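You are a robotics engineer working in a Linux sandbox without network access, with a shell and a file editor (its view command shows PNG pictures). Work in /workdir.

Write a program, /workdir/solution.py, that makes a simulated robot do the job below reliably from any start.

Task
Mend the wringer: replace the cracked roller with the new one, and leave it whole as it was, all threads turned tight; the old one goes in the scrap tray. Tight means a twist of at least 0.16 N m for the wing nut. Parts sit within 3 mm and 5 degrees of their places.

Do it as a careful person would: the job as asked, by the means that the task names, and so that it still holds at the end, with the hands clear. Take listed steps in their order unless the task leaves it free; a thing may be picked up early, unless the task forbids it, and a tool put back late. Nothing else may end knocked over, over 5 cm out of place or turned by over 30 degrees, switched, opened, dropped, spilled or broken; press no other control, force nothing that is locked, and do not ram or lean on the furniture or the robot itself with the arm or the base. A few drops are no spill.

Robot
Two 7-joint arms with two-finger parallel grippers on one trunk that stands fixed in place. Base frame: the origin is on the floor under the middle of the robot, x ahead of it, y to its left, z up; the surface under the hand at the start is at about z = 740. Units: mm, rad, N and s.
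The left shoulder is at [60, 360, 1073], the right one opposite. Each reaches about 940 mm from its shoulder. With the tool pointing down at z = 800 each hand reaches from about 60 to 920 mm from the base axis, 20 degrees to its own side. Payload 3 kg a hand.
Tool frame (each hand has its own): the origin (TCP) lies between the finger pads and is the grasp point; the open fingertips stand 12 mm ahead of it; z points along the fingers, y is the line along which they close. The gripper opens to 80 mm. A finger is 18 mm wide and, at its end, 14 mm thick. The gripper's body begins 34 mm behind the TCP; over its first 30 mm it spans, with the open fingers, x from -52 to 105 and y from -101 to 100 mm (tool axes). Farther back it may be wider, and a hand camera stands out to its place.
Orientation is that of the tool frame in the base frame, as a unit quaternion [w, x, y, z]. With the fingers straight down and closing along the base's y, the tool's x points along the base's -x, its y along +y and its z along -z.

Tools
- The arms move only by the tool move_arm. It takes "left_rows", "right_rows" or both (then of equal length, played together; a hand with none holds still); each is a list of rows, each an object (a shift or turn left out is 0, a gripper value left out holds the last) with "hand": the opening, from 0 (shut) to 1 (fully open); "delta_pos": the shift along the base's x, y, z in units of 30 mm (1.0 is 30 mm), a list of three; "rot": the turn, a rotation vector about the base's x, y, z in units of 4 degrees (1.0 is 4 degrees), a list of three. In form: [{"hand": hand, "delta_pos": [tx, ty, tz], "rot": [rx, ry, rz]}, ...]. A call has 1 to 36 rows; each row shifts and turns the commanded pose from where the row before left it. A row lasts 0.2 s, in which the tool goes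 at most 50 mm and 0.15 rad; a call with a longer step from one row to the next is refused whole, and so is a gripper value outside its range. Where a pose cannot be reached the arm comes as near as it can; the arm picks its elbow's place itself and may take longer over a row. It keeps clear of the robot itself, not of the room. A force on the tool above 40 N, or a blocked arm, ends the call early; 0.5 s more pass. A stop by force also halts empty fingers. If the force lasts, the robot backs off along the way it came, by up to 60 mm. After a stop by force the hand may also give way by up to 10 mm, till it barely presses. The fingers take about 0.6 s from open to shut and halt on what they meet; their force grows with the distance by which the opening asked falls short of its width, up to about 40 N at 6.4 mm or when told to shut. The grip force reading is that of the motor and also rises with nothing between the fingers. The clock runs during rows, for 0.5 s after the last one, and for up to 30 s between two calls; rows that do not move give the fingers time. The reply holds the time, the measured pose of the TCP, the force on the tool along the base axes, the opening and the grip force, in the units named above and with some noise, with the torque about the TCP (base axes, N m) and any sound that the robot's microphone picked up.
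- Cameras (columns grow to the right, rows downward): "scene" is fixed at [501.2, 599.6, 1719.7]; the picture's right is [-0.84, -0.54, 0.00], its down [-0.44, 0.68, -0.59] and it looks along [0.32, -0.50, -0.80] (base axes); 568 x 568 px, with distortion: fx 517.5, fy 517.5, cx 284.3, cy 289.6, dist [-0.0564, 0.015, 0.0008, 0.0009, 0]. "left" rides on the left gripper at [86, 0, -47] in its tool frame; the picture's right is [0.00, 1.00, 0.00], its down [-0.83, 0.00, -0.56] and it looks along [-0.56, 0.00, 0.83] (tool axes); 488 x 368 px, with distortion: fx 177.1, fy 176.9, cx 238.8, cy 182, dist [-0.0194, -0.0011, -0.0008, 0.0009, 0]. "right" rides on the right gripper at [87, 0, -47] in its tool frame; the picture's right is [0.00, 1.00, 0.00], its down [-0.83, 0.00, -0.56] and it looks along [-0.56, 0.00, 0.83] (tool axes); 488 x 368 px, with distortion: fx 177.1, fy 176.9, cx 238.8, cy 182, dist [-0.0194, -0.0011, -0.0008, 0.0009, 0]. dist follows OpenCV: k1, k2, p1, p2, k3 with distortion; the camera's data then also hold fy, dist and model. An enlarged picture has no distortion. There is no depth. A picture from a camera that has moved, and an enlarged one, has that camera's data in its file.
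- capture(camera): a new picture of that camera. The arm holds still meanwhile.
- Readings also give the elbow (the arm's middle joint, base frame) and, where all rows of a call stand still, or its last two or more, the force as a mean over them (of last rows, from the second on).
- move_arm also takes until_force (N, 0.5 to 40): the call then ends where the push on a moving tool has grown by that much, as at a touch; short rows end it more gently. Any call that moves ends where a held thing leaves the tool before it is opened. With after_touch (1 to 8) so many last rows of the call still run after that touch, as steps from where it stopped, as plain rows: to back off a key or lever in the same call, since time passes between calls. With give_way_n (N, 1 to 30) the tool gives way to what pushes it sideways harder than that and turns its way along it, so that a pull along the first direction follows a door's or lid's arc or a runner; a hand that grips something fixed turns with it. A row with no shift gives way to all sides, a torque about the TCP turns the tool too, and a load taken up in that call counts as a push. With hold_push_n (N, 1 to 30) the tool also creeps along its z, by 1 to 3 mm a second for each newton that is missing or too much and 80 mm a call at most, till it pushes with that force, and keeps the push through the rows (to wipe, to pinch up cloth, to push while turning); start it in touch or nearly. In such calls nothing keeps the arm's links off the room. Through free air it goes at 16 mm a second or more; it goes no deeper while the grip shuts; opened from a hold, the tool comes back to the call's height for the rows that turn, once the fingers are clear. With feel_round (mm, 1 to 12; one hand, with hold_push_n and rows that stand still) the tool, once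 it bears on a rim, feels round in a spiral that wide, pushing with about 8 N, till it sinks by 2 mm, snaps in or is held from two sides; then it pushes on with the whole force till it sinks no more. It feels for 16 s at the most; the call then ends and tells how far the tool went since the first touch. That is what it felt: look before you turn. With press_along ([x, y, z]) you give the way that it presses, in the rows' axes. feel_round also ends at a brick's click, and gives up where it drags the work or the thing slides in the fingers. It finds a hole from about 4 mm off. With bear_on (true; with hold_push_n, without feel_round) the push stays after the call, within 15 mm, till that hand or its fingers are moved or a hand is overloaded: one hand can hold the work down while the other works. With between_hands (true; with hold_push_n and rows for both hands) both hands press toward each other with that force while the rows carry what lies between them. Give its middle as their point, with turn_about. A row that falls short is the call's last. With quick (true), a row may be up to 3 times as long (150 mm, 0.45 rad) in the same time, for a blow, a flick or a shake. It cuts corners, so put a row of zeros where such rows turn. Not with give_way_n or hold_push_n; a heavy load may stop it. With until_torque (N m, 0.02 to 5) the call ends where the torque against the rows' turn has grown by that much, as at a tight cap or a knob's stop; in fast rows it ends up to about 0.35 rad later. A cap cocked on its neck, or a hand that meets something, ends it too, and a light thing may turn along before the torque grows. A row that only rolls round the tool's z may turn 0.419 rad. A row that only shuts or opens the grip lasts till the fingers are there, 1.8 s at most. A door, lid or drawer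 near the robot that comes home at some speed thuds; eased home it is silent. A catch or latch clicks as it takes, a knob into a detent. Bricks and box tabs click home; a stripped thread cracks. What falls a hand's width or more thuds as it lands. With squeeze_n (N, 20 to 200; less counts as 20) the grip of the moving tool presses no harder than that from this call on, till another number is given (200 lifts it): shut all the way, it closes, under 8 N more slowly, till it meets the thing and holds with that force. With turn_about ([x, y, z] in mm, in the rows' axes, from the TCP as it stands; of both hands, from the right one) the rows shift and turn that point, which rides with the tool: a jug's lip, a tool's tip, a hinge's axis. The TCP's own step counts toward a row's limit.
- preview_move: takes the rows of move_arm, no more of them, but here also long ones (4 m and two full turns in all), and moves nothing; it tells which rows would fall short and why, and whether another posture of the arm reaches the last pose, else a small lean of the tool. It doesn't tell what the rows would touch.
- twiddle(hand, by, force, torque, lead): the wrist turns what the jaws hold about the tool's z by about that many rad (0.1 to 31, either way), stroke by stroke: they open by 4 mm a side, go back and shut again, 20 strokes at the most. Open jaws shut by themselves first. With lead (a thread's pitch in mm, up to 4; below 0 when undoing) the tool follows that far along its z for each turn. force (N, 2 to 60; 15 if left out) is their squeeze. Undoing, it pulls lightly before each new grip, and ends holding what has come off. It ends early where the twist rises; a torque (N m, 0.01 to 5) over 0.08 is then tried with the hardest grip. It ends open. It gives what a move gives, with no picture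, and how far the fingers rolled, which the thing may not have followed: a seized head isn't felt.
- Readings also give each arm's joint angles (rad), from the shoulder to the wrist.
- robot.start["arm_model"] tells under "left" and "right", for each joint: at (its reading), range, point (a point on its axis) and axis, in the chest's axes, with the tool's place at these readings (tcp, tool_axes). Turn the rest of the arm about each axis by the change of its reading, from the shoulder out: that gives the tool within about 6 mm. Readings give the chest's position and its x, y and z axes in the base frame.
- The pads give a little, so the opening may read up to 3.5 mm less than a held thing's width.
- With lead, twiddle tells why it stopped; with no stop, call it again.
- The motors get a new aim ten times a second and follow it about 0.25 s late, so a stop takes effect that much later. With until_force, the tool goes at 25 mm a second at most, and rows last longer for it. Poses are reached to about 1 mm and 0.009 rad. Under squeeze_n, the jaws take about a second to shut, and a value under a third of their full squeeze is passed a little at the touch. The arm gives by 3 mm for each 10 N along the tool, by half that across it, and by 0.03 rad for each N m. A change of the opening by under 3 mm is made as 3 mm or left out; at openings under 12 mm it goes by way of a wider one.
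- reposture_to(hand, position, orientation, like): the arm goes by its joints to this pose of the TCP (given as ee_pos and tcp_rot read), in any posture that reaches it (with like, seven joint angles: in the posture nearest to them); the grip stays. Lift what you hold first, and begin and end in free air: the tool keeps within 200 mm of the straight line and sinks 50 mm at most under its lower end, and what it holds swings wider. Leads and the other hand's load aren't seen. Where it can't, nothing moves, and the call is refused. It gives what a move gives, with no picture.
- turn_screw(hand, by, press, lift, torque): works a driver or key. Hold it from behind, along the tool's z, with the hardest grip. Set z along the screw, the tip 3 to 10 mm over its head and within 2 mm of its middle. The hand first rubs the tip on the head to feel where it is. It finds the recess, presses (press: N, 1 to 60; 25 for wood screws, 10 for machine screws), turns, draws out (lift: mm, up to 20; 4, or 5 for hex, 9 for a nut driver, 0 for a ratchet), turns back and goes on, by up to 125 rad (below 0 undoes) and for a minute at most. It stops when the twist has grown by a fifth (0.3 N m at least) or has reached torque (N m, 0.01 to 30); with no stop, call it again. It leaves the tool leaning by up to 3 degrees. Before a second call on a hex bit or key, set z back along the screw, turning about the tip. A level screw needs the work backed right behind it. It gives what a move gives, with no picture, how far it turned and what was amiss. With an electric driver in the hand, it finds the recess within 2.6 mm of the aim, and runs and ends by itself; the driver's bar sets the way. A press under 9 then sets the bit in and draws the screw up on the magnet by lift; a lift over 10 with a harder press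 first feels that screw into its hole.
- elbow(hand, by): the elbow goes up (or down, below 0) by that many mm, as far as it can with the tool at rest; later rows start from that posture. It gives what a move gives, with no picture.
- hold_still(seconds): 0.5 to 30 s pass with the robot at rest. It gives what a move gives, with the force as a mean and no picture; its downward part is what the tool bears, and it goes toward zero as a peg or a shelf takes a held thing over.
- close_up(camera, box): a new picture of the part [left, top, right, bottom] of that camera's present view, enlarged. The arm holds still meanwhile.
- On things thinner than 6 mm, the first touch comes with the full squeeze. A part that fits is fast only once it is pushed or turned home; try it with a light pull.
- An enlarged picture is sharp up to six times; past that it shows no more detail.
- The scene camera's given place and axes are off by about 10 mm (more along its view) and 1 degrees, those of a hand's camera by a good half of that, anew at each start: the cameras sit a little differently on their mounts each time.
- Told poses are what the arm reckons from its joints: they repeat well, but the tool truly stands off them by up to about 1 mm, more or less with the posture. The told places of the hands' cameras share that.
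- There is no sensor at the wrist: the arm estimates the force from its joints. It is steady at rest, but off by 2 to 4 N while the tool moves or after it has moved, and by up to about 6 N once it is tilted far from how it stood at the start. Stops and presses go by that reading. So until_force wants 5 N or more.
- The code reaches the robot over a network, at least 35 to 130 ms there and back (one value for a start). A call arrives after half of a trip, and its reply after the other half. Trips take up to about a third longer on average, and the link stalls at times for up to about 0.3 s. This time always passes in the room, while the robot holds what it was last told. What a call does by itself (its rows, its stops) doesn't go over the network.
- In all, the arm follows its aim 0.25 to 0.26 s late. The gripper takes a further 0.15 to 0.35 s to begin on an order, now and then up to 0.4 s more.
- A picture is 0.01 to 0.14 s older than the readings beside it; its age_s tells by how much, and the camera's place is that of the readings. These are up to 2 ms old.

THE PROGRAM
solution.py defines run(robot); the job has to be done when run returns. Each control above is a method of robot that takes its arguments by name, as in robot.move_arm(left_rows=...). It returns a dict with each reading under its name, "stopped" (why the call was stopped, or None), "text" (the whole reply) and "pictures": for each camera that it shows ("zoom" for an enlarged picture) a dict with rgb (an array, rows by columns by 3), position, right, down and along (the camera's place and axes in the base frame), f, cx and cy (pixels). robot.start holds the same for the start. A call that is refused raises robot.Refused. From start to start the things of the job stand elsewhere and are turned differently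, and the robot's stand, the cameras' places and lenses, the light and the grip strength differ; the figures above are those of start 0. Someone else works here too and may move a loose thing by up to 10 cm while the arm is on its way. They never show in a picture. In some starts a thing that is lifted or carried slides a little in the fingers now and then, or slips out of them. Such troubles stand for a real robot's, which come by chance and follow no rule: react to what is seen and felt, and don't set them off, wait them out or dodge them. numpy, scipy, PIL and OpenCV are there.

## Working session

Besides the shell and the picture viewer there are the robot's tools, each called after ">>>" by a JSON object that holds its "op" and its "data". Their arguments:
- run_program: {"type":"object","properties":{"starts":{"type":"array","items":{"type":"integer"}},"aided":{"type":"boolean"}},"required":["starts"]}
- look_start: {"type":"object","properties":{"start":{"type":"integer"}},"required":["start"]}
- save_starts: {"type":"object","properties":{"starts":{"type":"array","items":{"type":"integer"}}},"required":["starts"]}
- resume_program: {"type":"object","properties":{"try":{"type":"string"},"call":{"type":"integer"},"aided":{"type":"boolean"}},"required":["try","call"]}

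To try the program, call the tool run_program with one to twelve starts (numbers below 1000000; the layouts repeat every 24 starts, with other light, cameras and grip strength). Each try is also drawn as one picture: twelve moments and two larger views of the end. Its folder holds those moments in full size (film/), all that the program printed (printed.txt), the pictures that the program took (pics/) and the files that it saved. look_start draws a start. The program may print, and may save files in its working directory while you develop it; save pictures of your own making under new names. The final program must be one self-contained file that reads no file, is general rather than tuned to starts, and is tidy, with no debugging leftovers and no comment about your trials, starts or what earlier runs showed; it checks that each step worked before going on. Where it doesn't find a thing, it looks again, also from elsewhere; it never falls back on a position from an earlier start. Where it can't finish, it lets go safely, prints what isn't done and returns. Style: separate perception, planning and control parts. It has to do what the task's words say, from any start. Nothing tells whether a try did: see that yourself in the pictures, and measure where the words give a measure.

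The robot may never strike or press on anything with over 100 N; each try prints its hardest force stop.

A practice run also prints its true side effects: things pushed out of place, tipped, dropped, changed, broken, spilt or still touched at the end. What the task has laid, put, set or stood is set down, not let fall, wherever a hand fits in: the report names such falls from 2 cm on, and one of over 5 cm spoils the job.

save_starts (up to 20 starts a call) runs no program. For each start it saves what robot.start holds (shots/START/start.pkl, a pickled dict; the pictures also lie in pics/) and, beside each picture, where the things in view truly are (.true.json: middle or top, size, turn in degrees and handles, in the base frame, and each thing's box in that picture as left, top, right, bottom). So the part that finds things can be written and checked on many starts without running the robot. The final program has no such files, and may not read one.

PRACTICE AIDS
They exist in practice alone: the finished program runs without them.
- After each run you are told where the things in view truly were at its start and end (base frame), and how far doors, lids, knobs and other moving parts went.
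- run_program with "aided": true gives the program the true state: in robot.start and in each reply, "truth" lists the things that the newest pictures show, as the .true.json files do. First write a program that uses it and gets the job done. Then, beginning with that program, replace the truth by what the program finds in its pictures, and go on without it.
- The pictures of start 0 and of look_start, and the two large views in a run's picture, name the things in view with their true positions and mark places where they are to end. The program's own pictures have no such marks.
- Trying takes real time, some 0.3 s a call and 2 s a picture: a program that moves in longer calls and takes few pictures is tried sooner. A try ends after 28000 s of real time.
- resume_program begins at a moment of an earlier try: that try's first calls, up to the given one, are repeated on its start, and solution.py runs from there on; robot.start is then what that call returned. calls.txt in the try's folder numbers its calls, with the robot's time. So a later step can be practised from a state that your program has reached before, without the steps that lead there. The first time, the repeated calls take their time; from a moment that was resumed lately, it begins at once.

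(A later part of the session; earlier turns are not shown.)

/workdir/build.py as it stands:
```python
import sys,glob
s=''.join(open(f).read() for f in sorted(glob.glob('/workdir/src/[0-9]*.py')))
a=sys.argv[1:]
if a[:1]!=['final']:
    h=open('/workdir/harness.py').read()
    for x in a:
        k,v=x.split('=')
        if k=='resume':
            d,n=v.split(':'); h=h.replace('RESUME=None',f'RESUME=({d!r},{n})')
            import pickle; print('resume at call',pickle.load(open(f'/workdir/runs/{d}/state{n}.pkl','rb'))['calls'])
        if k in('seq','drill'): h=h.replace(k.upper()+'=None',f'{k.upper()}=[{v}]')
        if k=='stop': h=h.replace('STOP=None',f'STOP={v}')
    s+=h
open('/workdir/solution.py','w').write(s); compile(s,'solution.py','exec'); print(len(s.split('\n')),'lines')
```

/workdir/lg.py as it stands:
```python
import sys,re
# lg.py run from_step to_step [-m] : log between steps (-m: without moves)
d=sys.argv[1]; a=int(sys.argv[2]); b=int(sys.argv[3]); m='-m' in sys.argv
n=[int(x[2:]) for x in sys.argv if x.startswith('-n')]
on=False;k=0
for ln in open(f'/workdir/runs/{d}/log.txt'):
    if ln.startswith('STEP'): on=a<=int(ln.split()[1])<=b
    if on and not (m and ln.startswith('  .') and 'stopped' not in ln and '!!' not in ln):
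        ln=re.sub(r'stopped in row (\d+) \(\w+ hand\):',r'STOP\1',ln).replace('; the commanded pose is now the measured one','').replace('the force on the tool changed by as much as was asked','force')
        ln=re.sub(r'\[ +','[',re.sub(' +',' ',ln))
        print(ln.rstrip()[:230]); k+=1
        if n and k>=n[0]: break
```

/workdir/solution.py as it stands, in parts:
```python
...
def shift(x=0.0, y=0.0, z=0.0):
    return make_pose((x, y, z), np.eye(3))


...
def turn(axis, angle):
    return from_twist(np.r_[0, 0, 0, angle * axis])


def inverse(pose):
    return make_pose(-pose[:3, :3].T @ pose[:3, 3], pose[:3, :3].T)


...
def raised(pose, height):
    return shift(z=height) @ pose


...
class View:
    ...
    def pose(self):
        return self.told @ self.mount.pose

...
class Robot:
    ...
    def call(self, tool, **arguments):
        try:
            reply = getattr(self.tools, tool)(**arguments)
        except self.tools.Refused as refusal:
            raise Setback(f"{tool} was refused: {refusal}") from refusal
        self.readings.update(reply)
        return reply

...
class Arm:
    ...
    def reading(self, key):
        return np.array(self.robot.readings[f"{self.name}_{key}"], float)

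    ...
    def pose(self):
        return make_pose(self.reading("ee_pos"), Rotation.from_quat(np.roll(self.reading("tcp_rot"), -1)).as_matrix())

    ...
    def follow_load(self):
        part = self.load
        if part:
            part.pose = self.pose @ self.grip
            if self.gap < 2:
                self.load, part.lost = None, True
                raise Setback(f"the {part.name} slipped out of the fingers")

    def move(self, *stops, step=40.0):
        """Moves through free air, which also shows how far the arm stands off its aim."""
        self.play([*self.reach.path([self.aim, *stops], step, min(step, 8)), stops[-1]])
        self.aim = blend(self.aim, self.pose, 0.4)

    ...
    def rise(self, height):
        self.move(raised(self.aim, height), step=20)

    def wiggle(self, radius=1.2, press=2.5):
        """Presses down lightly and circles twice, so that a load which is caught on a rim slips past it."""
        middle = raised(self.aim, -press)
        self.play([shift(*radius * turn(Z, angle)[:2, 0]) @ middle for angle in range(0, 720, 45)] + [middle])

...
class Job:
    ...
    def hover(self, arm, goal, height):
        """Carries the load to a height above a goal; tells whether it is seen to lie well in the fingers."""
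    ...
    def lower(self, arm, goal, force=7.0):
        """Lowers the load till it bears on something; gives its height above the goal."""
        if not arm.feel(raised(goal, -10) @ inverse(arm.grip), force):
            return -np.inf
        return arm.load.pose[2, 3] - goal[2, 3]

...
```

```bash
cd /workdir && python3 lg.py 054_start176 8 8 | cut -c1-170 | sed -n 12,40p; python3 lg.py 053_start176 8 8 | cut -c1-170 | sed -n 12,30p;  python3 build.py resume=053_start165:8 stop=9
```

```text
 .336 t601 r n9 [718. -0.2 953.3] y90.2 F[-0.2 -1. -3. ] Tz-0.19 g33.6 j7=-1.02
 fit3 inspect_grip bar q=1.00 [717.5 0.1 947.7|90.1 p0.4 r-0.3] from [717.7 0.7 948.2|90.2 p0.2 r-0.3] n5 0.5s
 .338 t602 r n2 [719. 0.8 953.7] y90.2 F[-0.8 -0.9 -3.7] Tz-0.20 g33.6 j7=-1.02
 preview ['stopped', 'every row is in reach', 'pictures'] every row is in reach
 .340 t606 l n17 [713.8 171.7 1003.8] y-85.1 F[0.9 0. 1.3] Tz-0.02 g34.0 j7=-1.27
 .343 t609 l n11 [592.2 170. 1051. ] y-25.0 F[-0.9 0.1 0.5] Tz-0.13 g34.0 j7=-0.20
 fit4 sight bar q=0.93 [718.9 0.4 948.4|89.9 p0.3 r0.1] from [719.2 0.8 948.1|90.0 p0.1 r0.3] n1 0.1s
 fit5 sight bar q=0.93 [718.9 0.4 948.4|89.9 p0.3 r0.1] from [719.2 3.8 948.1|90.0 p0.1 r0.3] n1 0.1s
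 fit6 sight bar q=0.93 [718.9 0.4 948.4|89.9 p0.3 r0.1] from [719.2 -2.2 948.1|90.0 p0.1 r0.3] n1 0.1s
 .345 t611 r n2 [719.4 0.4 938.9] y90.2 F[-1.1 -0.8 -2.2] Tz-0.10 g33.6 j7=-1.02
 .346 t614 r n15 [719.3 0.6 911.7] y90.2 F[-0.4 -0.9 -3.9] Tz-0.07 g33.6 j7=-1.01 STOP14 force; the commanded pose now lies on the row's line, as far along as
 .347 t615 r n1 [719.3 0.6 911.7] y90.2 F[-0.5 -0.8 -3.5] Tz-0.07 g45.6 j7=-1.01
 .348 t617 r n6 [719.7 0.1 982.2] y90.2 F[-1.8 0.3 -1.9] Tz-0.07 g45.6 j7=-1.02
 .350 t618 l n4 [592.3 170. 1051. ] y-25.1 F[-0.2 -0.6 0.8] Tz-0.06 g34.0 j7=-0.20
 .353 t621 l n12 [713.6 172.9 1003.9] y-85.1 F[-1.2 -2.5 0.2] Tz0.10 g34.0 j7=-1.28
 fit7 sight bar q=0.96 [719.9 1.0 905.8|89.9 p0.0 r0.4] from [719.0 0.5 906.5|89.9 p0.1 r0.1] n1 0.2s
 fit8 sight bar q=0.96 [719.9 1.1 905.9|89.9 p0.1 r0.4] from [719.0 3.5 906.6|89.9 p0.1 r0.1] n1 0.2s
 fit9 sight bar q=0.96 [720.0 1.0 905.8|89.9 p0.1 r0.5] from [719.0 -2.5 906.5|89.9 p0.1 r0.1] n1 0.2s
 done [719.9 1.0 905.8|89.9 p0.0 r0.4] truth []
The wringer is mended.
 .336 t601 r n9 [719.1 0.7 952. ] y90.0 F[0.4 0.2 -2.4] Tz-0.01 g33.6 j7=-1.02
 fit80 inspect_grip bar q=1.00 [718.6 1.5 947.1|89.9 p0.6 r-0.1] from [718.8 1.5 947.8|90.0 p0.4 r-0.1] n5 0.5s
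 .338 t603 r n2 [719.1 0.7 952.1] y90.0 F[0.3 0.1 -2.5] Tz-0.01 g33.6 j7=-1.02
 .340 t607 l n17 [714.1 171.7 1003.5] y-85.3 F[0.7 -0.5 0.9] Tz0.15 g34.0 j7=-1.27
 .343 t610 l n12 [591.9 170.1 1051.8] y-25.1 F[2. -0.4 2. ] Tz-0.08 g34.0 j7=-0.20
 fit81 sight bar q=0.92 [718.9 1.4 948.1|89.8 p0.5 r-0.2] from [718.9 1.0 948.1|89.9 p0.2 r-0.1] n1 0.1s
 .345 t611 r n2 [718.9 -0.2 938.2] y90.0 F[-2.6 0.3 -3.2] Tz-0.08 g33.6 j7=-1.02
 .346 t613 r n15 [719.3 0.6 925.4] y90.0 F[-0.6 -0.3 -1.5] Tz-0.05 g33.6 j7=-1.01 STOP6 force; the commanded pose now lies on the row's line, as far along as t
 .347 t614 r n2 [719.2 0.1 939.9] y90.0 F[-0.1 0.6 -2.8] Tz-0.14 g33.6 j7=-1.02
 fit82 inspect_grip bar q=1.00 [718.6 1.3 935.3|89.9 p0.1 r-0.0] from [718.8 1.3 935.8|89.9 p0.1 r-0.0] n5 0.5s
 .349 t616 r n2 [719.3 1.4 937.8] y90.1 F[-0.1 0.2 -2.8] Tz-0.18 g33.6 j7=-1.01
 .350 t617 r n15 [719.5 1.2 934.6] y90.0 F[0.5 -2.2 -0.8] Tz-0.13 g33.6 j7=-1.01 STOP4 force; the commanded pose now lies on the row's line, as far along as t
 .351 t618 r n2 [719.3 1. 939.6] y90.0 F[-1. -1.2 -3.7] Tz-0.16 g33.6 j7=-1.01
 .352 t619 r n2 [719.2 -1.3 938.6] y90.5 F[-0.5 -0.2 -3. ] Tz-0.21 g33.6 j7=-1.03
 .353 t620 r n15 [719.3 -1.7 925.1] y90.5 F[-1.1 0.1 -1.9] Tz-0.10 g33.6 j7=-1.02 STOP6 force; the commanded pose now lies on the row's line, as far along as t
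 .354 t621 r n2 [719.3 -1.6 940.5] y90.5 F[-1.8 -2.6 -1.8] Tz-0.17 g33.6 j7=-1.03
 fit83 inspect_grip bar q=1.00 [718.8 -0.2 935.9|90.3 p0.2 r0.3] from [719.0 -0.2 936.4|90.3 p0.3 r0.3] n5 0.5s
 .356 t623 r n2 [719.1 2.4 938.1] y90.0 F[0.4 -0.5 -2.9] Tz-0.11 g33.6 j7=-1.01
 .357 t624 r n15 [719. 2.4 934.4] y90.0 F[-0.3 -0.8 -0.4] Tz-0.07 g33.6 j7=-1.01 STOP3 force; the commanded pose now lies on the row's line, as far along as t
resume at call 336
2317 lines
```

```bash
cd /workdir && cat > /tmp/wig.py <<'EOF'

_ins=Job.insert
def _drillinsert(self,arm,goal):
    rng=np.random.default_rng(5); part=arm.load; entry=part.kind.entry
    for k in range(24):
        b=rng.uniform(-1,1,3)*(1.5,1.5,0.5)
        self.hover(arm,goal,entry+8)
        aim=goal@shift(b[0],b[1])@turn(Z,b[2])
        arm.move(raised(aim,entry+4)@inverse(arm.grip),step=15)
        hs=[self.lower(arm,aim)]; fm=0
        for _ in range(3):
            if 2.5<hs[-1]<entry+4:
                arm.wiggle(); fm=max(fm,np.abs(arm.reading('force')).max()); hs.append(self.lower(arm,aim))
        print('TRACE',part.name,b.round(2).tolist(),np.round(hs,1).tolist(),round(fm,1),arm.reading('force'))
        arm.rise(entry+8-hs[-1])
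    self.hover(arm,goal,entry+8)
    _ins(self,arm,goal)
Job.insert=_drillinsert
EOF
python3 build.py resume=053_start165:8 stop=9 && cat /tmp/wig.py >> solution.py
```

```text
resume at call 336
2317 lines
```

>>> {"op": "resume_program", "data": {"try": "053_start165", "call": 336}}

```text
start 165: the program ran to its end; ended at 1649 s after 540 calls; force stops 0; side effects: none; picture: runs/055_start165/film.png
truly, at the start (base frame, mm): new roller middle [684.0, 89.0, 762.0], turned 22.0 degrees; bearing yoke middle [720.0, -100.0, 875.0], turned -90.0 degrees; pressure bar middle [720.0, -100.0, 906.0], turned -90.0 degrees; wing nut middle [720.0, 34.0, 926.0], turned -90.0 degrees; wing nut middle [720.0, -234.0, 926.0], turned -90.0 degrees; cracked roller middle [720.0, -100.0, 844.0], turned -90.0 degrees; scrap top [753.0, -436.0, 744.0], turned 10.0 degrees
truly, at the end (base frame, mm): new roller middle [721.0, -100.0, 844.0], turned 90.0 degrees; bearing yoke middle [721.0, -101.0, 874.0], turned -90.0 degrees; pressure bar middle [719.0, -99.0, 905.0], turned -90.0 degrees; wing nut middle [604.0, 199.0, 751.0], turned 76.0 degrees; wing nut middle [616.0, -306.0, 751.0], turned 180.0 degrees; cracked roller middle [752.0, -436.0, 766.0], turned -170.0 degrees; scrap top [753.0, -436.0, 744.0], turned 10.0 degrees; wringer crank middle [720.0, -118.0, 797.0], turned to 0.4 degrees (shut 0.0, open 360.0); scrap tray middle [753.0, -436.0, 752.0], turned 10.0 degrees
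truly, parts that move: wringer crank turns from 0 (shut) to 360 (open) degrees: 0 at the start, 0 to 0.4 on the way, 0.4 at the end
0.8]
TRACE pressure bar [1.03, -0.4, 0.45] [14.5, 14.4, -0.7] 3.2 [ 1.3 -0.5 -0.4]
TRACE pressure bar [-0.3, 1.31, 0.06] [23.1, 14.2, 13.5, 6.9] 6.2 [ 6.  -0.3 -0.2]
TRACE pressure bar [-0.78, 0.72, 0.17] [23.6, 14.0, 14.0, 6.4] 5.9 [5.9 2.9 0.9]
TRACE pressure bar [0.55, -0.11, -0.28] [6.7, 6.8, -0.5] 3.8 [1.5 0.2 0.8]
TRACE pressure bar [0.42, -1.18, 0.19] [13.9, -0.4] 1.5 [ 0.8 -0.3  0.4]
TRACE pressure bar [0.41, -0.37, 0.3] [-0.6] 0 [0.9 0.  0.7]
TRACE pressure bar [-0.92, -0.33, 0.3] [6.6, 6.6, 5.7, -0.7] 3.5 [2.3 1.5 1.2]
Setback (fit the pressure bar): the pressure bar caught by one end and turned in the fingers.
TRACE pressure bar [0.92, 0.92, 0.02] [14.2, 14.2, 14.1, 13.3] 4.5 [ 1.4 -0.5 -1.1]
TRACE pressure bar [-0.64, -1.34, -0.12] [6.5, 6.4, -1.1] 4.6 [0.2 0.  0.7]
TRACE pressure bar [-0.27, -1.36, -0.45] [6.2, 6.3, 6.2, 6.0] 3.6 [-0.5 -0.6 -0.4]
TRACE pressure bar [1.5, 0.46, -0.27] [23.6, 14.5, 14.5, 14.5] 7.7 [ 0.4 -0.3 -0.1]
TRACE pressure bar [-0.2, 1.42, 0.4] [23.7, 20.7, 19.4, 19.4] 2.8 [ 0.7 -0.6  0.4]
TRACE pressure bar [1.03, -0.32, -0.01] [23.8, 14.6, 6.5, 6.5] 3.4 [0.6 0.3 1.4]
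TRACE pressure bar [0.53, -1.32, 0.06] [-0.7] 0 [ 0.8  0.5 -0.1]
TRACE pressure bar [-0.69, 1.14, -0.44] [11.3, 11.4, 11.3, 11.3] 4.0 [1.2 1.1 0.4]
TRACE pressure bar [0.54, 1.11, -0.27] [23.3, 19.1, 11.6, 11.7] 2.6 [ 1.   0.8 -0.4]
TRACE pressure bar [1.19, 1.12, -0.48] [23.3, 19.0, 11.3, 11.3] 3.9 [ 0.  -0.8  0.8]
TRACE pressure bar [0.62, -1.5, 0.0] [14.1, -0.8] 1.7 [ 0.2 -0.2  0.8]
TRACE pressure bar [-0.19, -0.89, -0.18] [-1.0] 0 [ 0.6 -0.3  0.1]
TRACE pressure bar [0.92, -0.55, -0.35] [14.0, 14.1, 14.1, -0.9] 4.1 [ 0.5  0.5 -0.3]
TRACE pressure bar [0.6, -0.15, 0.3] [18.8, 7.9, 6.2, 6.2] 3.4 [ 1.5 -3.2  0.4]
TRACE pressure bar [-0.79, -0.54, 0.3] [14.1, -0.7] 2.7 [ 0.6  0.5 -1.2]
TRACE pressure bar [0.02, 0.02, -0.26] [7.0, 6.4, 6.4, 6.4] 4.5 [0.5 1.8 0.2]
TRACE pressure bar [-1.46, 1.3, -0.41] [19.1, 19.0, 19.0, 19.0] 4.4 [-0.7  0.   0.8]
TRACE pressure bar [1.03, -0.4, 0.45] [14.1, -0.8] 2.4 [1.3 1.  0.1]
TRACE pressure bar [-0.3, 1.31, 0.06] [23.6, 19.1, 11.4, 11.6] 4.1 [0.8 2.3 0.3]
TRACE pressure bar [-0.78, 0.72, 0.17] [10.6, -1.0] 4.1 [ 0.9  0.7 -0.5]
TRACE pressure bar [0.55, -0.11, -0.28] [-0.8] 0 [ 1.8  0.  -0.1]
TRACE pressure bar [0.42, -1.18, 0.19] [11.9, -0.9] 2.0 [ 0.2 -0.9 -0.5]
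TRACE pressure bar [0.41, -0.37, 0.3] [-0.8] 0 [-0.7 -0.9 -1.2]
TRACE pressure bar [-0.92, -0.33, 0.3] [14.0, -1.0] 1.6 [ 1.1 -1.4 -0.1]
The wringer is mended.
```

```bash
cd /workdir && grep -n "TRACE\|Setback" runs/055_start165/log.txt | head -24; python3 lg.py 055_start165 8 8 | cut -c1-120 | sed -n 22,75p
```

```text
33:TRACE pressure bar [0.92, 0.92, 0.02] [15.1, 15.1, 15.1, 15.1] 3.9 [-0.1  0.1  0.2]
42:TRACE pressure bar [-0.64, -1.34, -0.12] [7.1, -0.2] 2.0 [ 0.   1.8 -0.1]
55:TRACE pressure bar [-0.27, -1.36, -0.45] [19.7, 7.3, 6.9, 6.6] 4.2 [ 0.8 -0.1 -0.7]
68:TRACE pressure bar [1.5, 0.46, -0.27] [14.2, 14.2, 14.2, 14.2] 3.6 [0.5 0.1 0.1]
81:TRACE pressure bar [-0.2, 1.42, 0.4] [18.9, 11.0, 6.2, 6.3] 3.9 [ 5.3  0.5 -0.3]
94:TRACE pressure bar [1.03, -0.32, -0.01] [14.1, 14.1, 14.2, 14.2] 4.4 [0.6 0.8 0.8]
101:TRACE pressure bar [0.53, -1.32, 0.06] [-0.8] 0 [-0.2  0.8  0.5]
114:TRACE pressure bar [-0.69, 1.14, -0.44] [18.1, 11.1, 11.0, 11.0] 3.6 [1.5 0.9 0.1]
127:TRACE pressure bar [0.54, 1.11, -0.27] [19.0, 10.8, 6.0, 6.0] 4.5 [3.8 0.2 1.3]
140:TRACE pressure bar [1.19, 1.12, -0.48] [23.5, 19.1, 10.1, 7.2] 5.9 [ 3.  -1.5 -2. ]
151:TRACE pressure bar [0.62, -1.5, 0.0] [14.2, 14.2, -0.9] 2.6 [ 0.4 -1.   0.1]
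158:TRACE pressure bar [-0.19, -0.89, -0.18] [-0.6] 0 [1.6 0.4 0.4]
171:TRACE pressure bar [0.92, -0.55, -0.35] [14.2, 14.2, 14.2, 14.2] 3.7 [0.2 0.3 0. ]
184:TRACE pressure bar [0.6, -0.15, 0.3] [14.4, 14.3, 6.4, -0.6] 3.4 [0.9 0.3 1.2]
191:TRACE pressure bar [-0.79, -0.54, 0.3] [-0.7] 0 [1.7 0.9 0.8]
200:TRACE pressure bar [0.02, 0.02, -0.26] [6.6, -0.6] 2.7 [2.9 0.9 0.4]
213:TRACE pressure bar [-1.46, 1.3, -0.41] [18.6, 14.4, 14.3, 14.3] 4.6 [0.9 0.  0.8]
224:TRACE pressure bar [1.03, -0.4, 0.45] [14.5, 14.4, -0.7] 3.2 [ 1.3 -0.5 -0.4]
237:TRACE pressure bar [-0.3, 1.31, 0.06] [23.1, 14.2, 13.5, 6.9] 6.2 [ 6.  -0.3 -0.2]
250:TRACE pressure bar [-0.78, 0.72, 0.17] [23.6, 14.0, 14.0, 6.4] 5.9 [5.9 2.9 0.9]
261:TRACE pressure bar [0.55, -0.11, -0.28] [6.7, 6.8, -0.5] 3.8 [1.5 0.2 0.8]
270:TRACE pressure bar [0.42, -1.18, 0.19] [13.9, -0.4] 1.5 [ 0.8 -0.3  0.4]
277:TRACE pressure bar [0.41, -0.37, 0.3] [-0.6] 0 [0.9 0.  0.7]
290:TRACE pressure bar [-0.92, -0.33, 0.3] [6.6, 6.6, 5.7, -0.7] 3.5 [2.3 1.5 1.2]
 .357 t678 r n4 [719.5 -99.5 941.9] y90.1 F[-0.2 0.6 -2.5] Tz-0.09 g33.7 j7=-1.03
 fit7 inspect_grip bar q=0.99 [719.0 -100.2 937.9|89.9 p-0.4 r0.5] from [718.2 -100.2 938.5|89.9 p-0.1 r0.5] n5 0.4s
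 .359 t679 r n2 [719.4 -99.5 941.8] y90.1 F[-0.3 0.5 -2.5] Tz-0.09 g33.7 j7=-1.03
 .360 t680 r n2 [717.7 -99.3 937.9] y90.1 F[-0.1 0.7 -2.1] Tz0.01 g33.7 j7=-1.02
 .361 t682 r n15 [718.7 -98.8 924.8] y90.1 F[0.7 -0.4 0.2] Tz0.09 g33.7 j7=-1.02 STOP6 force; the commanded pose now lie
 .362 t686 r n17 [718.8 -98.8 924.8] y90.1 F[0. -0.9 3.7] Tz0.06 g33.7 j7=-1.02
 .363 t687 r n11 [718.9 -98.8 924.8] y90.2 F[1.1 -0.7 0.2] Tz0.06 g33.7 j7=-1.02 STOP3 force; the commanded pose now lie
 .364 t691 r n17 [718.9 -98.8 924.8] y90.2 F[0.1 -0.7 3.9] Tz0.11 g33.7 j7=-1.02
 .365 t693 r n11 [718.7 -98.8 924.8] y90.2 F[0.5 0.1 0.3] Tz0.03 g33.7 j7=-1.02 STOP3 force; the commanded pose now lies
 .366 t697 r n17 [718.9 -98.9 924.8] y90.2 F[-0.6 -0.8 3.8] Tz0.12 g33.7 j7=-1.02
 .367 t698 r n11 [718.7 -98.8 924.8] y90.0 F[-0.1 0.1 0.2] Tz0.06 g33.7 j7=-1.02 STOP3 force; the commanded pose now lie
TRACE pressure bar [0.92, 0.92, 0.02] [15.1, 15.1, 15.1, 15.1] 3.9 [-0.1 0.1 0.2]
 .368 t699 r n2 [718.4 -98.8 941.8] y90.1 F[0.1 -0.1 -1.5] Tz0.09 g33.7 j7=-1.02
 .369 t701 r n4 [718.8 -99.5 941. ] y90.1 F[0. -0.2 -1.1] Tz0.10 g33.7 j7=-1.02
 fit8 inspect_grip bar q=0.99 [718.6 -100.3 937.1|90.0 p-0.2 r0.3] from [717.7 -99.8 937.7|89.9 p-0.1 r0.3] n5 0.4s
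 .371 t702 r n2 [719.6 -99.2 941.7] y90.1 F[0.1 0.1 -1.4] Tz0.08 g33.7 j7=-1.03
 .372 t703 r n2 [720.5 -100.7 937.9] y89.7 F[0.4 0.5 -1.2] Tz0.16 g33.7 j7=-1.02
 .373 t706 r n15 [720.6 -100.1 916.8] y89.8 F[0.4 0.4 -0.6] Tz0.19 g33.7 j7=-1.02 STOP9 force; the commanded pose now li
 .374 t710 r n17 [720.7 -100.7 915. ] y89.8 F[-2. 1. -0.7] Tz0.15 g33.7 j7=-1.02
 .375 t712 r n8 [720.7 -99.9 909.5] y89.8 F[0. 1.8 -0.1] Tz-0.01 g33.7 j7=-1.01 STOP6 force; the commanded pose now lies
TRACE pressure bar [-0.64, -1.34, -0.12] [7.1, -0.2] 2.0 [0. 1.8 -0.1]
 .376 t713 r n3 [720.7 -99.8 941.7] y89.8 F[-1. 0.4 -1.7] Tz-0.05 g33.7 j7=-1.02
 .377 t714 r n4 [719.8 -99.6 941.8] y89.9 F[-0.5 -0.1 -1.7] Tz0.01 g33.7 j7=-1.03
 fit9 inspect_grip bar q=0.99 [719.4 -100.0 937.9|89.9 p0.6 r0.2] from [718.5 -100.0 938.3|89.7 p0.1 r0.2] n5 0.5s
 .379 t716 r n2 [719.8 -99.6 941.8] y89.9 F[-0.7 -0.1 -1.6] Tz0.00 g33.7 j7=-1.03
 .380 t717 r n2 [720.7 -99.1 937.9] y89.4 F[0. -0.2 -1.4] Tz0.05 g33.7 j7=-1.02
 .381 t719 r n15 [721.5 -99.5 929.4] y89.5 F[0. -1.3 0.4] Tz0.03 g33.7 j7=-1.03 STOP5 force; the commanded pose now lies
 .382 t723 r n17 [720.3 -99.6 926.3] y89.6 F[-0.6 -0.3 -1.3] Tz0.19 g33.7 j7=-1.02
 .383 t725 r n12 [720.7 -99.8 917. ] y89.7 F[-0.3 -1. 0.4] Tz0.12 g33.7 j7=-1.02 STOP6 force; the commanded pose now lie
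 .384 t729 r n17 [720.4 -99.8 916.6] y89.7 F[-1.1 -1.6 4.2] Tz0.34 g33.7 j7=-1.02
 .385 t730 r n8 [720.5 -99.9 916.6] y89.7 F[0.7 -0.3 0.5] Tz0.18 g33.7 j7=-1.02 STOP4 force; the commanded pose now lies
 .386 t734 r n17 [720.3 -99.8 916.6] y89.5 F[-0.3 -0.7 3.6] Tz0.27 g33.7 j7=-1.01
 .387 t735 r n8 [720.3 -99.9 916.3] y89.5 F[0.8 -0.1 -0.7] Tz0.12 g33.7 j7=-1.01 STOP4 force; the commanded pose now lie
TRACE pressure bar [-0.27, -1.36, -0.45] [19.7, 7.3, 6.9, 6.6] 4.2 [0.8 -0.1 -0.7]
 .388 t737 r n3 [720.1 -99.6 941.4] y89.5 F[0.8 1.2 -2.1] Tz0.01 g33.7 j7=-1.02
 .389 t738 r n4 [719.6 -99.1 941.8] y89.8 F[0.8 0.7 -1.7] Tz-0.02 g33.7 j7=-1.03
 fit10 inspect_grip bar q=0.99 [719.4 -99.0 938.4|90.1 p3.3 r0.2] from [718.5 -99.4 938.7|89.8 p-0.1 r0.2] n5 0.4s
 .391 t740 r n2 [719. -99.3 942.1] y89.4 F[0.6 0.8 -2.2] Tz-0.02 g33.7 j7=-0.99
 .392 t741 r n2 [718.5 -98.4 938.2] y89.4 F[0.5 0.9 -1.4] Tz-0.09 g33.7 j7=-0.99
 .393 t743 r n15 [719. -98.8 924.2] y89.7 F[0.8 0.1 -0.8] Tz0.06 g33.7 j7=-0.99 STOP6 force; the commanded pose now lies
 .394 t747 r n17 [719. -98.8 924.2] y89.8 F[-0.2 -2.1 3.6] Tz0.09 g33.7 j7=-0.99
 .395 t748 r n11 [719. -98.8 924.2] y89.8 F[0.5 0.3 0. ] Tz-0.03 g33.7 j7=-0.99 STOP4 force; the commanded pose now lies
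 .396 t752 r n17 [719.1 -98.8 924.2] y89.8 F[0.1 -2.2 3.3] Tz0.27 g33.7 j7=-0.99
 .397 t753 r n11 [719.4 -98.9 924.2] y89.6 F[1.4 -0.2 -0.5] Tz0.20 g33.7 j7=-0.99 STOP3 force; the commanded pose now li
 .398 t758 r n17 [719.4 -99. 924.2] y89.6 F[0. -0.8 3.5] Tz0.17 g33.7 j7=-0.99
 .399 t759 r n11 [719.4 -98.7 924.2] y89.4 F[0.5 0.1 0.1] Tz0.14 g33.7 j7=-0.99 STOP4 force; the commanded pose now lies
TRACE pressure bar [1.5, 0.46, -0.27] [14.2, 14.2, 14.2, 14.2] 3.6 [0.5 0.1 0.1]
 .400 t760 r n2 [718.7 -98.2 941.9] y89.3 F[-0.9 -0.2 -1.8] Tz-0.09 g33.7 j7=-0.99
 .401 t762 r n4 [718.3 -99.7 941.7] y89.3 F[-0.6 0.1 -1.9] Tz-0.02 g33.7 j7=-0.99
 fit11 inspect_grip bar q=0.99 [718.1 -99.4 938.0|89.5 p-0.1 r0.4] from [718.1 -99.8 937.9|89.5 p-0.1 r0.4] n5 0.3s
 .403 t763 r n2 [718.1 -99.7 942.2] y89.8 F[-0.4 0.5 -1.8] Tz0.11 g33.7 j7=-1.00
 .404 t764 r n2 [717.4 -99.9 937.5] y89.8 F[-0.9 0.4 -1.6] Tz0.03 g33.7 j7=-0.99
 .405 t766 r n15 [717.7 -99.2 928.9] y90.3 F[0.1 0.2 -0.8] Tz0.05 g33.7 j7=-1.01 STOP5 force; the commanded pose now lie
 .406 t770 r n17 [717.3 -99.7 926.5] y90.5 F[-0.2 -0.3 -0.3] Tz0.13 g33.7 j7=-1.01
```

```bash
cd /workdir && cat > /tmp/wig.py <<'EOF'

_ins=Job.insert
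def _feelround(arm):
    r=arm.robot.call('move_arm',**{arm.name+'_rows':[{}]*3},hold_push_n=10,feel_round=3,press_along=[0,0,-1])
    print('FR',r['text'][:400].replace('\n',' '))
    arm.aim=arm.pose; arm.follow_load()
def _drillinsert(self,arm,goal):
    rng=np.random.default_rng(5); part=arm.load; entry=part.kind.entry
    for k in range(42):
        if k%3==0: b=rng.uniform(-1,1,3)*(1.3,1.3,0.4)
        self.hover(arm,goal,entry+8)
        aim=goal@shift(b[0],b[1])@turn(Z,b[2])
        arm.move(raised(aim,entry+4)@inverse(arm.grip),step=15)
        hs=[self.lower(arm,aim)]; fm=0; t0=self.robot.readings['time_s']
        for _ in range(2):
            if 2.5<hs[-1]<entry+4:
                if k%3==0: arm.wiggle(2.5,2.5)
                elif k%3==1: arm.wiggle(3,4)
                else: _feelround(arm)
                fm=max(fm,np.abs(arm.reading('force')).max()); hs.append(self.lower(arm,aim) if part.pose[2,3]-aim[2,3]>2.5 else part.pose[2,3]-aim[2,3])
        print('TRACE',k%3,b.round(2).tolist(),np.round(hs,1).tolist(),round(fm,1),arm.reading('force'),round(self.robot.readings['time_s']-t0))
        arm.rise(entry+8-hs[-1])
    self.hover(arm,goal,entry+8)
    Job.insert=_ins
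    _ins(self,arm,goal)
Job.insert=_drillinsert
EOF
python3 build.py resume=053_start165:8 stop=9 && cat /tmp/wig.py >> solution.py
```

```text
resume at call 336
2317 lines
```

>>> {"op": "resume_program", "data": {"try": "053_start165", "call": 336}}

```text
start 165: the program ran to its end; ended at 1318 s after 373 calls; force stops 1, the hardest at 40 N; side effects: none; picture: runs/056_start165/film.png
truly, at the start (base frame, mm): new roller middle [684.0, 89.0, 762.0], turned 22.0 degrees; bearing yoke middle [720.0, -100.0, 875.0], turned -90.0 degrees; pressure bar middle [720.0, -100.0, 906.0], turned -90.0 degrees; wing nut middle [720.0, 34.0, 926.0], turned -90.0 degrees; wing nut middle [720.0, -234.0, 926.0], turned -90.0 degrees; cracked roller middle [720.0, -100.0, 844.0], turned -90.0 degrees; scrap top [753.0, -436.0, 744.0], turned 10.0 degrees
truly, at the end (base frame, mm): new roller middle [721.0, -100.0, 844.0], turned 90.0 degrees; bearing yoke middle [721.0, -100.0, 874.0], turned -90.0 degrees; pressure bar middle [719.0, -100.0, 905.0], turned -90.0 degrees; wing nut middle [604.0, 199.0, 751.0], turned 76.0 degrees; wing nut middle [616.0, -306.0, 751.0], turned 180.0 degrees; cracked roller middle [752.0, -436.0, 766.0], turned -170.0 degrees; wringer crank middle [720.0, -118.0, 797.0], turned to 1.6 degrees (shut 0.0, open 360.0); scrap tray middle [753.0, -436.0, 752.0], turned 10.0 degrees
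truly, parts that move: wringer crank turns from 0 (shut) to 360 (open) degrees: 0 at the start, 0 to 1.6 on the way, 1.6 at the end
0.09] [5.8, -0.8] 1.5 [ 1.5  0.9 -0.1] 6
TRACE 1 [-0.56, -1.16, -0.09] [-1.1] 0 [0.2 1.  0.2] 0
TRACE 2 [-0.56, -1.16, -0.09] [-0.7] 0 [0.7 0.6 1.2] 0
TRACE 0 [-0.24, -1.18, -0.36] [13.6, -0.8] 1.9 [0.2 1.2 0.3] 7
TRACE 1 [-0.24, -1.18, -0.36] [6.3, -1.0] 0.8 [ 0.   0.2 -0.9] 6
TRACE 2 [-0.24, -1.18, -0.36] [18.4, -0.9] 0.7 [-0.3  0.7  0.6] 5
TRACE 0 [1.3, 0.4, -0.21] [14.1, -0.5] 2.5 [ 0.6 -0.1 -1. ] 7
TRACE 1 [1.3, 0.4, -0.21] [22.8, 14.2, -0.8] 2.9 [ 2.1 -2.1  0.1] 12
TRACE 2 [1.3, 0.4, -0.21] [22.8, 10.5, -1.1] 1.6 [1.6 0.2 0.6] 9
TRACE 0 [-0.17, 1.23, 0.32] [11.3, 6.2, -0.9] 4.9 [ 4.8 -0.8 -0.4] 12
TRACE 1 [-0.17, 1.23, 0.32] [10.8, 6.3, -0.8] 3.7 [ 4.2  1.2 -2. ] 11
TRACE 2 [-0.17, 1.23, 0.32] [10.8, -1.4] 0.5 [ 0.4 -0.4 -0.5] 4
TRACE 0 [0.9, -0.28, -0.01] [6.4, -0.7] 0.9 [ 1.4 -0.8  0.1] 6
TRACE 1 [0.9, -0.28, -0.01] [6.3, -1.0] 1.5 [ 0.2 -0.4  1.9] 6
TRACE 2 [0.9, -0.28, -0.01] [5.5, -1.2] 7.6 [-0.8 -5.6  7.6] 18
TRACE 0 [0.46, -1.14, 0.04] [23.7, 23.7, 23.7] 6.4 [0.5 0.8 1. ] 10
TRACE 1 [0.46, -1.14, 0.04] [23.7, 23.7, 23.5] 6.4 [1.3 0.1 0. ] 10
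TRACE 2 [0.46, -1.14, 0.04] [23.3, 10.4, -1.5] 2.1 [ 1.6 -0.1  1.3] 19
TRACE 0 [-0.59, 0.99, -0.35] [22.7, 18.3, 15.1] 1.3 [ 1.4 -1.3 -1.8] 10
TRACE 1 [-0.59, 0.99, -0.35] [18.7, 6.5, 1.2] 5.7 [ 3.9 -0.3 -0.9] 12
TRACE 2 [-0.59, 0.99, -0.35] [18.8, 10.8, -1.1] 1.9 [0.7 0.4 1.9] 9
TRACE 0 [0.47, 0.96, -0.22] [23.6, 14.1, 2.6] 4.5 [ 6.   1.4 -2.1] 12
TRACE 1 [0.47, 0.96, -0.22] [22.9, 14.0, 14.0] 7.3 [ 1.9 -0.3  0.1] 11
TRACE 2 [0.47, 0.96, -0.22] [18.5, 10.6, -1.3] 1.8 [ 1.  -1.1  1.7] 10
TRACE 0 [1.03, 0.97, -0.39] [23.5, 14.1, 6.3] 6.0 [ 3.  -0.8  1.4] 12
TRACE 1 [1.03, 0.97, -0.39] [23.1, 14.2, 14.1] 6.1 [ 4.3 -0.1 -0.5] 11
TRACE 2 [1.03, 0.97, -0.39] [16.7, -1.0] 1.1 [ 0.2 -0.6  1.1] 6
TRACE 0 [0.54, -1.3, 0.0] [-0.9] 0 [-0.1  0.5 -0.1] 0
TRACE 1 [0.54, -1.3, 0.0] [-1.0] 0 [ 1.1 -0.8  0.3] 0
TRACE 2 [0.54, -1.3, 0.0] [-0.9] 0 [ 0.8  0.3 -0.6] 0
TRACE 0 [-0.16, -0.77, -0.14] [-0.7] 0 [ 1.1 -0.3 -0.1] 0
TRACE 1 [-0.16, -0.77, -0.14] [-0.8] 0 [ 0.2 -0.3  0.4] 0
TRACE 2 [-0.16, -0.77, -0.14] [-1.0] 0 [ 0.  -1.1  0.2] 0
TRACE 0 [0.8, -0.48, -0.28] [10.7, 6.1, -0.8] 3.1 [ 0.6 -0.9  0.9] 11
TRACE 1 [0.8, -0.48, -0.28] [6.2, -1.3] 2.2 [ 0.9 -0.4  0.2] 6
TRACE 2 [0.8, -0.48, -0.28] [10.5, -1.4] 1.6 [ 1.6 -0.4 -0.4] 4
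TRACE 0 [0.52, -0.13, 0.24] [7.2, -0.9] 0.8 [-1.3 -0.2 -0.1] 6
TRACE 1 [0.52, -0.13, 0.24] [-0.9] 0 [-0.3  0.2  0.8] 0
TRACE 2 [0.52, -0.13, 0.24] [-0.8] 0 [ 1.1 -0.4  0.2] 0
The wringer is mended.
```

```bash
cd /workdir && grep  "TRACE\|Setback" runs/056_start165/log.txt | sort -s -k2,2; grep ^FR runs/056_start165/log.txt | cut -c1-300 | head -20
```

```text
TRACE 0 [0.79, 0.8, 0.01] [14.8, -0.1] 3.1 [ 1.8 -0.5 -0.4] 6
TRACE 0 [-0.56, -1.16, -0.09] [5.8, -0.8] 1.5 [ 1.5  0.9 -0.1] 6
TRACE 0 [-0.24, -1.18, -0.36] [13.6, -0.8] 1.9 [0.2 1.2 0.3] 7
TRACE 0 [1.3, 0.4, -0.21] [14.1, -0.5] 2.5 [ 0.6 -0.1 -1. ] 7
TRACE 0 [-0.17, 1.23, 0.32] [11.3, 6.2, -0.9] 4.9 [ 4.8 -0.8 -0.4] 12
TRACE 0 [0.9, -0.28, -0.01] [6.4, -0.7] 0.9 [ 1.4 -0.8  0.1] 6
TRACE 0 [0.46, -1.14, 0.04] [23.7, 23.7, 23.7] 6.4 [0.5 0.8 1. ] 10
TRACE 0 [-0.59, 0.99, -0.35] [22.7, 18.3, 15.1] 1.3 [ 1.4 -1.3 -1.8] 10
TRACE 0 [0.47, 0.96, -0.22] [23.6, 14.1, 2.6] 4.5 [ 6.   1.4 -2.1] 12
TRACE 0 [1.03, 0.97, -0.39] [23.5, 14.1, 6.3] 6.0 [ 3.  -0.8  1.4] 12
TRACE 0 [0.54, -1.3, 0.0] [-0.9] 0 [-0.1  0.5 -0.1] 0
TRACE 0 [-0.16, -0.77, -0.14] [-0.7] 0 [ 1.1 -0.3 -0.1] 0
TRACE 0 [0.8, -0.48, -0.28] [10.7, 6.1, -0.8] 3.1 [ 0.6 -0.9  0.9] 11
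TRACE 0 [0.52, -0.13, 0.24] [7.2, -0.9] 0.8 [-1.3 -0.2 -0.1] 6
TRACE 1 [0.79, 0.8, 0.01] [14.8, -0.2] 2.7 [ 1.4 -2.4 -0.9] 7
TRACE 1 [-0.56, -1.16, -0.09] [-1.1] 0 [0.2 1.  0.2] 0
TRACE 1 [-0.24, -1.18, -0.36] [6.3, -1.0] 0.8 [ 0.   0.2 -0.9] 6
TRACE 1 [1.3, 0.4, -0.21] [22.8, 14.2, -0.8] 2.9 [ 2.1 -2.1  0.1] 12
TRACE 1 [-0.17, 1.23, 0.32] [10.8, 6.3, -0.8] 3.7 [ 4.2  1.2 -2. ] 11
TRACE 1 [0.9, -0.28, -0.01] [6.3, -1.0] 1.5 [ 0.2 -0.4  1.9] 6
TRACE 1 [0.46, -1.14, 0.04] [23.7, 23.7, 23.5] 6.4 [1.3 0.1 0. ] 10
TRACE 1 [-0.59, 0.99, -0.35] [18.7, 6.5, 1.2] 5.7 [ 3.9 -0.3 -0.9] 12
TRACE 1 [0.47, 0.96, -0.22] [22.9, 14.0, 14.0] 7.3 [ 1.9 -0.3  0.1] 11
TRACE 1 [1.03, 0.97, -0.39] [23.1, 14.2, 14.1] 6.1 [ 4.3 -0.1 -0.5] 11
TRACE 1 [0.54, -1.3, 0.0] [-1.0] 0 [ 1.1 -0.8  0.3] 0
TRACE 1 [-0.16, -0.77, -0.14] [-0.8] 0 [ 0.2 -0.3  0.4] 0
TRACE 1 [0.8, -0.48, -0.28] [6.2, -1.3] 2.2 [ 0.9 -0.4  0.2] 6
TRACE 1 [0.52, -0.13, 0.24] [-0.9] 0 [-0.3  0.2  0.8] 0
TRACE 2 [0.79, 0.8, 0.01] [6.5, -1.2] 1.5 [ 0.2  0.3 -1.5] 8
TRACE 2 [-0.56, -1.16, -0.09] [-0.7] 0 [0.7 0.6 1.2] 0
TRACE 2 [-0.24, -1.18, -0.36] [18.4, -0.9] 0.7 [-0.3  0.7  0.6] 5
TRACE 2 [1.3, 0.4, -0.21] [22.8, 10.5, -1.1] 1.6 [1.6 0.2 0.6] 9
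TRACE 2 [-0.17, 1.23, 0.32] [10.8, -1.4] 0.5 [ 0.4 -0.4 -0.5] 4
TRACE 2 [0.9, -0.28, -0.01] [5.5, -1.2] 7.6 [-0.8 -5.6  7.6] 18
TRACE 2 [0.46, -1.14, 0.04] [23.3, 10.4, -1.5] 2.1 [ 1.6 -0.1  1.3] 19
TRACE 2 [-0.59, 0.99, -0.35] [18.8, 10.8, -1.1] 1.9 [0.7 0.4 1.9] 9
TRACE 2 [0.47, 0.96, -0.22] [18.5, 10.6, -1.3] 1.8 [ 1.  -1.1  1.7] 10
TRACE 2 [1.03, 0.97, -0.39] [16.7, -1.0] 1.1 [ 0.2 -0.6  1.1] 6
TRACE 2 [0.54, -1.3, 0.0] [-0.9] 0 [ 0.8  0.3 -0.6] 0
TRACE 2 [-0.16, -0.77, -0.14] [-1.0] 0 [ 0.  -1.1  0.2] 0
TRACE 2 [0.8, -0.48, -0.28] [10.5, -1.4] 1.6 [ 1.6 -0.4 -0.4] 4
TRACE 2 [0.52, -0.13, 0.24] [-0.8] 0 [ 1.1 -0.4  0.2] 0
FR time_s: 718.7 left_ee_pos: [595.1, 70.2, 1059.2] left_tcp_rot: [0.167, 0.213, 0.962, -0.038] left_force: [-1.6, -1.5, 0.8] left_mean force: [-1.54, -1.24, 0.29] left_ft_torque: [0.14, -0.03, -0.03] left_finger_gap: 55.4 left_gripper_force: 0.1 left_joint angles: [0.243, 0.049, 0.258, 2.157, -0.05
FR time_s: 791.8 left_ee_pos: [595.0, 70.1, 1059.2] left_tcp_rot: [0.167, 0.213, 0.962, -0.038] left_force: [0.2, -0.5, 1.7] left_mean force: [0.41, -0.26, 1.66] left_ft_torque: [0.05, 0.24, -0.05] left_finger_gap: 55.4 left_gripper_force: 0.2 left_joint angles: [0.243, 0.049, 0.258, 2.155, -0.056, 
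FR time_s: 835.2 left_ee_pos: [595.0, 70.1, 1059.2] left_tcp_rot: [0.167, 0.213, 0.962, -0.038] left_force: [0.8, -1.4, 2.2] left_mean force: [0.86, -0.9, 1.77] left_ft_torque: [0.09, 0.32, 0.02] left_finger_gap: 55.4 left_gripper_force: 0.1 left_joint angles: [0.243, 0.049, 0.258, 2.155, -0.056, 0.
FR time_s: 840.7 left_ee_pos: [595.0, 70.4, 1059.2] left_tcp_rot: [0.167, 0.213, 0.962, -0.038] left_force: [0.7, -1.3, 1.9] left_mean force: [1.1, -1.22, 1.78] left_ft_torque: [0.01, 0.28, 0.1] left_finger_gap: 55.4 left_gripper_force: 0.0 left_joint angles: [0.243, 0.049, 0.258, 2.157, -0.056, 0.5
FR time_s: 891.0 left_ee_pos: [595.1, 70.2, 1059.2] left_tcp_rot: [0.167, 0.213, 0.962, -0.038] left_force: [2.3, 0.9, 1.4] left_mean force: [1.46, 0.42, 1.35] left_ft_torque: [-0.24, 0.38, -0.09] left_finger_gap: 55.4 left_gripper_force: 0.1 left_joint angles: [0.243, 0.049, 0.258, 2.157, -0.056, 0
FR time_s: 945.3 left_ee_pos: [594.9, 70.3, 1059.3] left_tcp_rot: [0.167, 0.213, 0.962, -0.038] left_force: [1.9, -0.8, -1.3] left_mean force: [1.61, -0.85, -0.41] left_ft_torque: [-0.02, 0.23, 0.0] left_finger_gap: 55.4 left_gripper_force: 0.0 left_joint angles: [0.243, 0.049, 0.257, 2.157, -0.056,
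FR time_s: 995.6 left_ee_pos: [595.1, 70.4, 1059.2] left_tcp_rot: [0.167, 0.213, 0.962, -0.038] left_force: [1.0, -0.4, -0.8] left_mean force: [0.84, -0.84, -0.66] left_ft_torque: [-0.13, 0.24, 0.02] left_finger_gap: 55.4 left_gripper_force: 0.1 left_joint angles: [0.243, 0.049, 0.257, 2.157, -0.056
FR time_s: 1005.9 left_ee_pos: [595.2, 70.5, 1059.1] left_tcp_rot: [0.167, 0.213, 0.962, -0.038] left_force: [0.8, 0.7, -0.9] left_mean force: [0.76, 0.0, -0.39] left_ft_torque: [-0.26, 0.12, 0.01] left_finger_gap: 55.4 left_gripper_force: 0.0 left_joint angles: [0.243, 0.049, 0.257, 2.157, -0.056, 
FR time_s: 1052.5 left_ee_pos: [595.1, 70.3, 1059.1] left_tcp_rot: [0.167, 0.213, 0.962, -0.038] left_force: [0.6, -0.5, -0.5] left_mean force: [0.84, -0.94, -0.78] left_ft_torque: [-0.1, 0.17, 0.04] left_finger_gap: 55.4 left_gripper_force: 0.0 left_joint angles: [0.243, 0.049, 0.257, 2.157, -0.056
FR time_s: 1058.2 left_ee_pos: [595.1, 70.5, 1059.1] left_tcp_rot: [0.167, 0.213, 0.962, -0.038] left_force: [0.7, -0.6, -0.9] left_mean force: [0.5, -0.36, -0.93] left_ft_torque: [-0.11, 0.19, 0.0] left_finger_gap: 55.4 left_gripper_force: 0.0 left_joint angles: [0.243, 0.049, 0.257, 2.157, -0.056,
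FR time_s: 1105.2 left_ee_pos: [595.1, 70.4, 1059.2] left_tcp_rot: [0.167, 0.213, 0.962, -0.038] left_force: [1.3, -0.6, -2.2] left_mean force: [1.21, -0.86, -2.29] left_ft_torque: [-0.11, 0.15, -0.03] left_finger_gap: 55.4 left_gripper_force: 0.0 left_joint angles: [0.243, 0.049, 0.257, 2.157, -0.0
FR time_s: 1112.6 left_ee_pos: [595.1, 70.7, 1059.1] left_tcp_rot: [0.167, 0.213, 0.962, -0.038] left_force: [1.2, -0.4, -2.6] left_mean force: [1.15, -0.49, -2.64] left_ft_torque: [-0.17, 0.13, -0.02] left_finger_gap: 55.4 left_gripper_force: 0.1 left_joint angles: [0.243, 0.049, 0.257, 2.157, -0.0
FR time_s: 1162.9 left_ee_pos: [595.1, 70.7, 1059.1] left_tcp_rot: [0.167, 0.213, 0.962, -0.038] left_force: [1.4, -0.1, -1.8] left_mean force: [1.59, -0.45, -1.83] left_ft_torque: [-0.07, 0.24, -0.1] left_finger_gap: 55.4 left_gripper_force: 0.0 left_joint angles: [0.243, 0.049, 0.257, 2.157, -0.05
FR time_s: 1263.1 left_ee_pos: [595.2, 70.5, 1059.1] left_tcp_rot: [0.167, 0.213, 0.962, -0.038] left_force: [1.4, 0.2, -0.1] left_mean force: [1.6, 0.35, -0.29] left_ft_torque: [-0.03, 0.45, 0.01] left_finger_gap: 55.4 left_gripper_force: 0.0 left_joint angles: [0.243, 0.049, 0.257, 2.157, -0.056, 
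```

```bash
cd /workdir && grep -n -B4 -A3 "passed its limit" runs/056_start165/log.txt | cut -c1-260; grep -B1 ^FR runs/056_start165/log.txt | grep -v "^FR\|^--" | cut -c1-300; grep -n "feel_round" runs/056_start165/calls.txt | cut -c1-300 | head
```

```text
41-  fit9 inspect_grip bar q=1.00 [718.7 -98.8 938.1|89.7 p0.5 r0.5] from [718.1 -99.3 938.5|89.8 p0.0 r0.5] n5 0.5s
42-  .375 t707 r n2 [719.1 -98.6 942.2] y89.7 F[ 0.4  1.  -2.2] Tz0.01 g33.7 j7=-1.02 
43-  .376 t708 r n2 [718.1 -99.2 938.1] y89.7 F[ 0.7  0.5 -1.5] Tz0.08 g33.7 j7=-1.02 
44-  .377 t711 r n15 [718.9 -98.9 916.5] y89.8 F[0.9 0.4 0.2] Tz-0.10 g33.7 j7=-1.02 stopped in row 9 (right hand): the force on the tool changed by as much as was asked; the commanded pose now lies on the row's line, as far along as t
45:  .378 t719 r n3 [720.4 -99.5 908.8] y90.2 F[ 0.2  0.3 -1.5] Tz-0.05 g34.0 j7=-1.02 stopped in row 3 (right hand): the force on the tool passed its limit at 40 N (the readings are from after the stop); the commanded pose is now the me
46-FR time_s: 718.7 left_ee_pos: [595.1, 70.2, 1059.2] left_tcp_rot: [0.167, 0.213, 0.962, -0.038] left_force: [-1.6, -1.5, 0.8] left_mean force: [-1.54, -1.24, 0.29] left_ft_torque: [0.14, -0.03, -0.03] left_finger_gap: 55.4 left_gripper_force: 0.1 left_joint
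47-TRACE 2 [0.79, 0.8, 0.01] [6.5, -1.2] 1.5 [ 0.2  0.3 -1.5] 8
48-  .379 t720 r n3 [721.  -98.7 942.2] y90.2 F[ 0.3  1.3 -1.8] Tz-0.12 g34.0 j7=-1.03 
  .378 t719 r n3 [720.4 -99.5 908.8] y90.2 F[ 0.2  0.3 -1.5] Tz-0.05 g34.0 j7=-1.02 stopped in row 3 (right hand): the force on the tool passed its limit at 40 N (the readings are from after the stop); the commanded pose is now the me
  .421 t792 r n3 [719.2 -99.5 905.1] y89.9 F[-0.3  0.7  0.6] Tz-0.07 g34.0 j7=-0.99 stopped in row 3 (right hand): it sank and bears again, or is held from two sides; the commanded pose is now the measured one
  .446 t835 r n3 [717.7 -98.1 916.2] y89.4 F[-0.4 -0.4  1.6] Tz0.15 g34.0 j7=-0.97 stopped in row 3 (right hand): it sank and bears again, or is held from two sides; the commanded pose is now the measured one
  .448 t841 r n3 [719.2 -98.3 904.6] y90.0 F[1.6 0.2 0.6] Tz0.03 g34.0 j7=-1.02 stopped in row 3 (right hand): it sank and bears again, or is held from two sides; the commanded pose is now the measured one
  .475 t891 r n3 [719.7 -98.2 903.9] y90.2 F[ 0.4 -0.4 -0.5] Tz0.01 g34.0 j7=-0.99 stopped in row 3 (right hand): it sank and bears again, or is held from two sides; the commanded pose is now the measured one
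  .498 t945 r n3 [719.8 -99.5 903.5] y92.7 F[-0.8 -5.6  7.6] Tz-0.86 g34.3 j7=-1.03 
  .525 t996 r n3 [723.6 -99.5 914.7] y92.0 F[ 0.7 -0.3  2.1] Tz-0.06 g34.0 j7=-1.06 stopped in row 3 (right hand): it sank and bears again, or is held from two sides; the commanded pose is now the measured one
  .527 t1006 r n3 [ 719.7 -100.   902.8] y89.9 F[ 1.6 -0.1  1.3] Tz-0.14 g34.0 j7=-1.02 stopped in row 3 (right hand): it sank and bears again, or is held from two sides; the commanded pose is now the measured one
  .554 t1052 r n3 [ 717.5 -100.1  913.9] y89.3 F[ 0.6 -0.7  1.5] Tz-0.08 g34.0 j7=-1.00 stopped in row 3 (right hand): it sank and bears again, or is held from two sides; the commanded pose is now the measured one
  .556 t1058 r n3 [ 719.6 -100.3  902.1] y89.8 F[0.7 0.4 1.9] Tz-0.04 g34.0 j7=-1.05 stopped in row 3 (right hand): it sank and bears again, or is held from two sides; the commanded pose is now the measured one
  .583 t1105 r n3 [717.4 -99.2 913.4] y88.7 F[-0.2 -0.1  1.8] Tz-0.06 g34.0 j7=-1.02 stopped in row 3 (right hand): it sank and bears again, or is held from two sides; the commanded pose is now the measured one
  .585 t1113 r n3 [720.4 -99.4 901.6] y90.0 F[ 1.  -1.1  1.7] Tz0.01 g34.0 j7=-1.10 stopped in row 3 (right hand): it sank and bears again, or is held from two sides; the commanded pose is now the measured one
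  .612 t1163 r n3 [719.6 -99.5 901.6] y89.9 F[ 0.2 -0.6  1.1] Tz-0.06 g34.0 j7=-1.16 stopped in row 3 (right hand): it sank and bears again, or is held from two sides; the commanded pose is now the measured one
  .673 t1263 r n3 [720.  -98.2 901.1] y90.3 F[ 1.6 -0.4 -0.4] Tz0.01 g34.0 j7=-1.23 stopped in row 3 (right hand): it sank and bears again, or is held from two sides; the commanded pose is now the measured one
```

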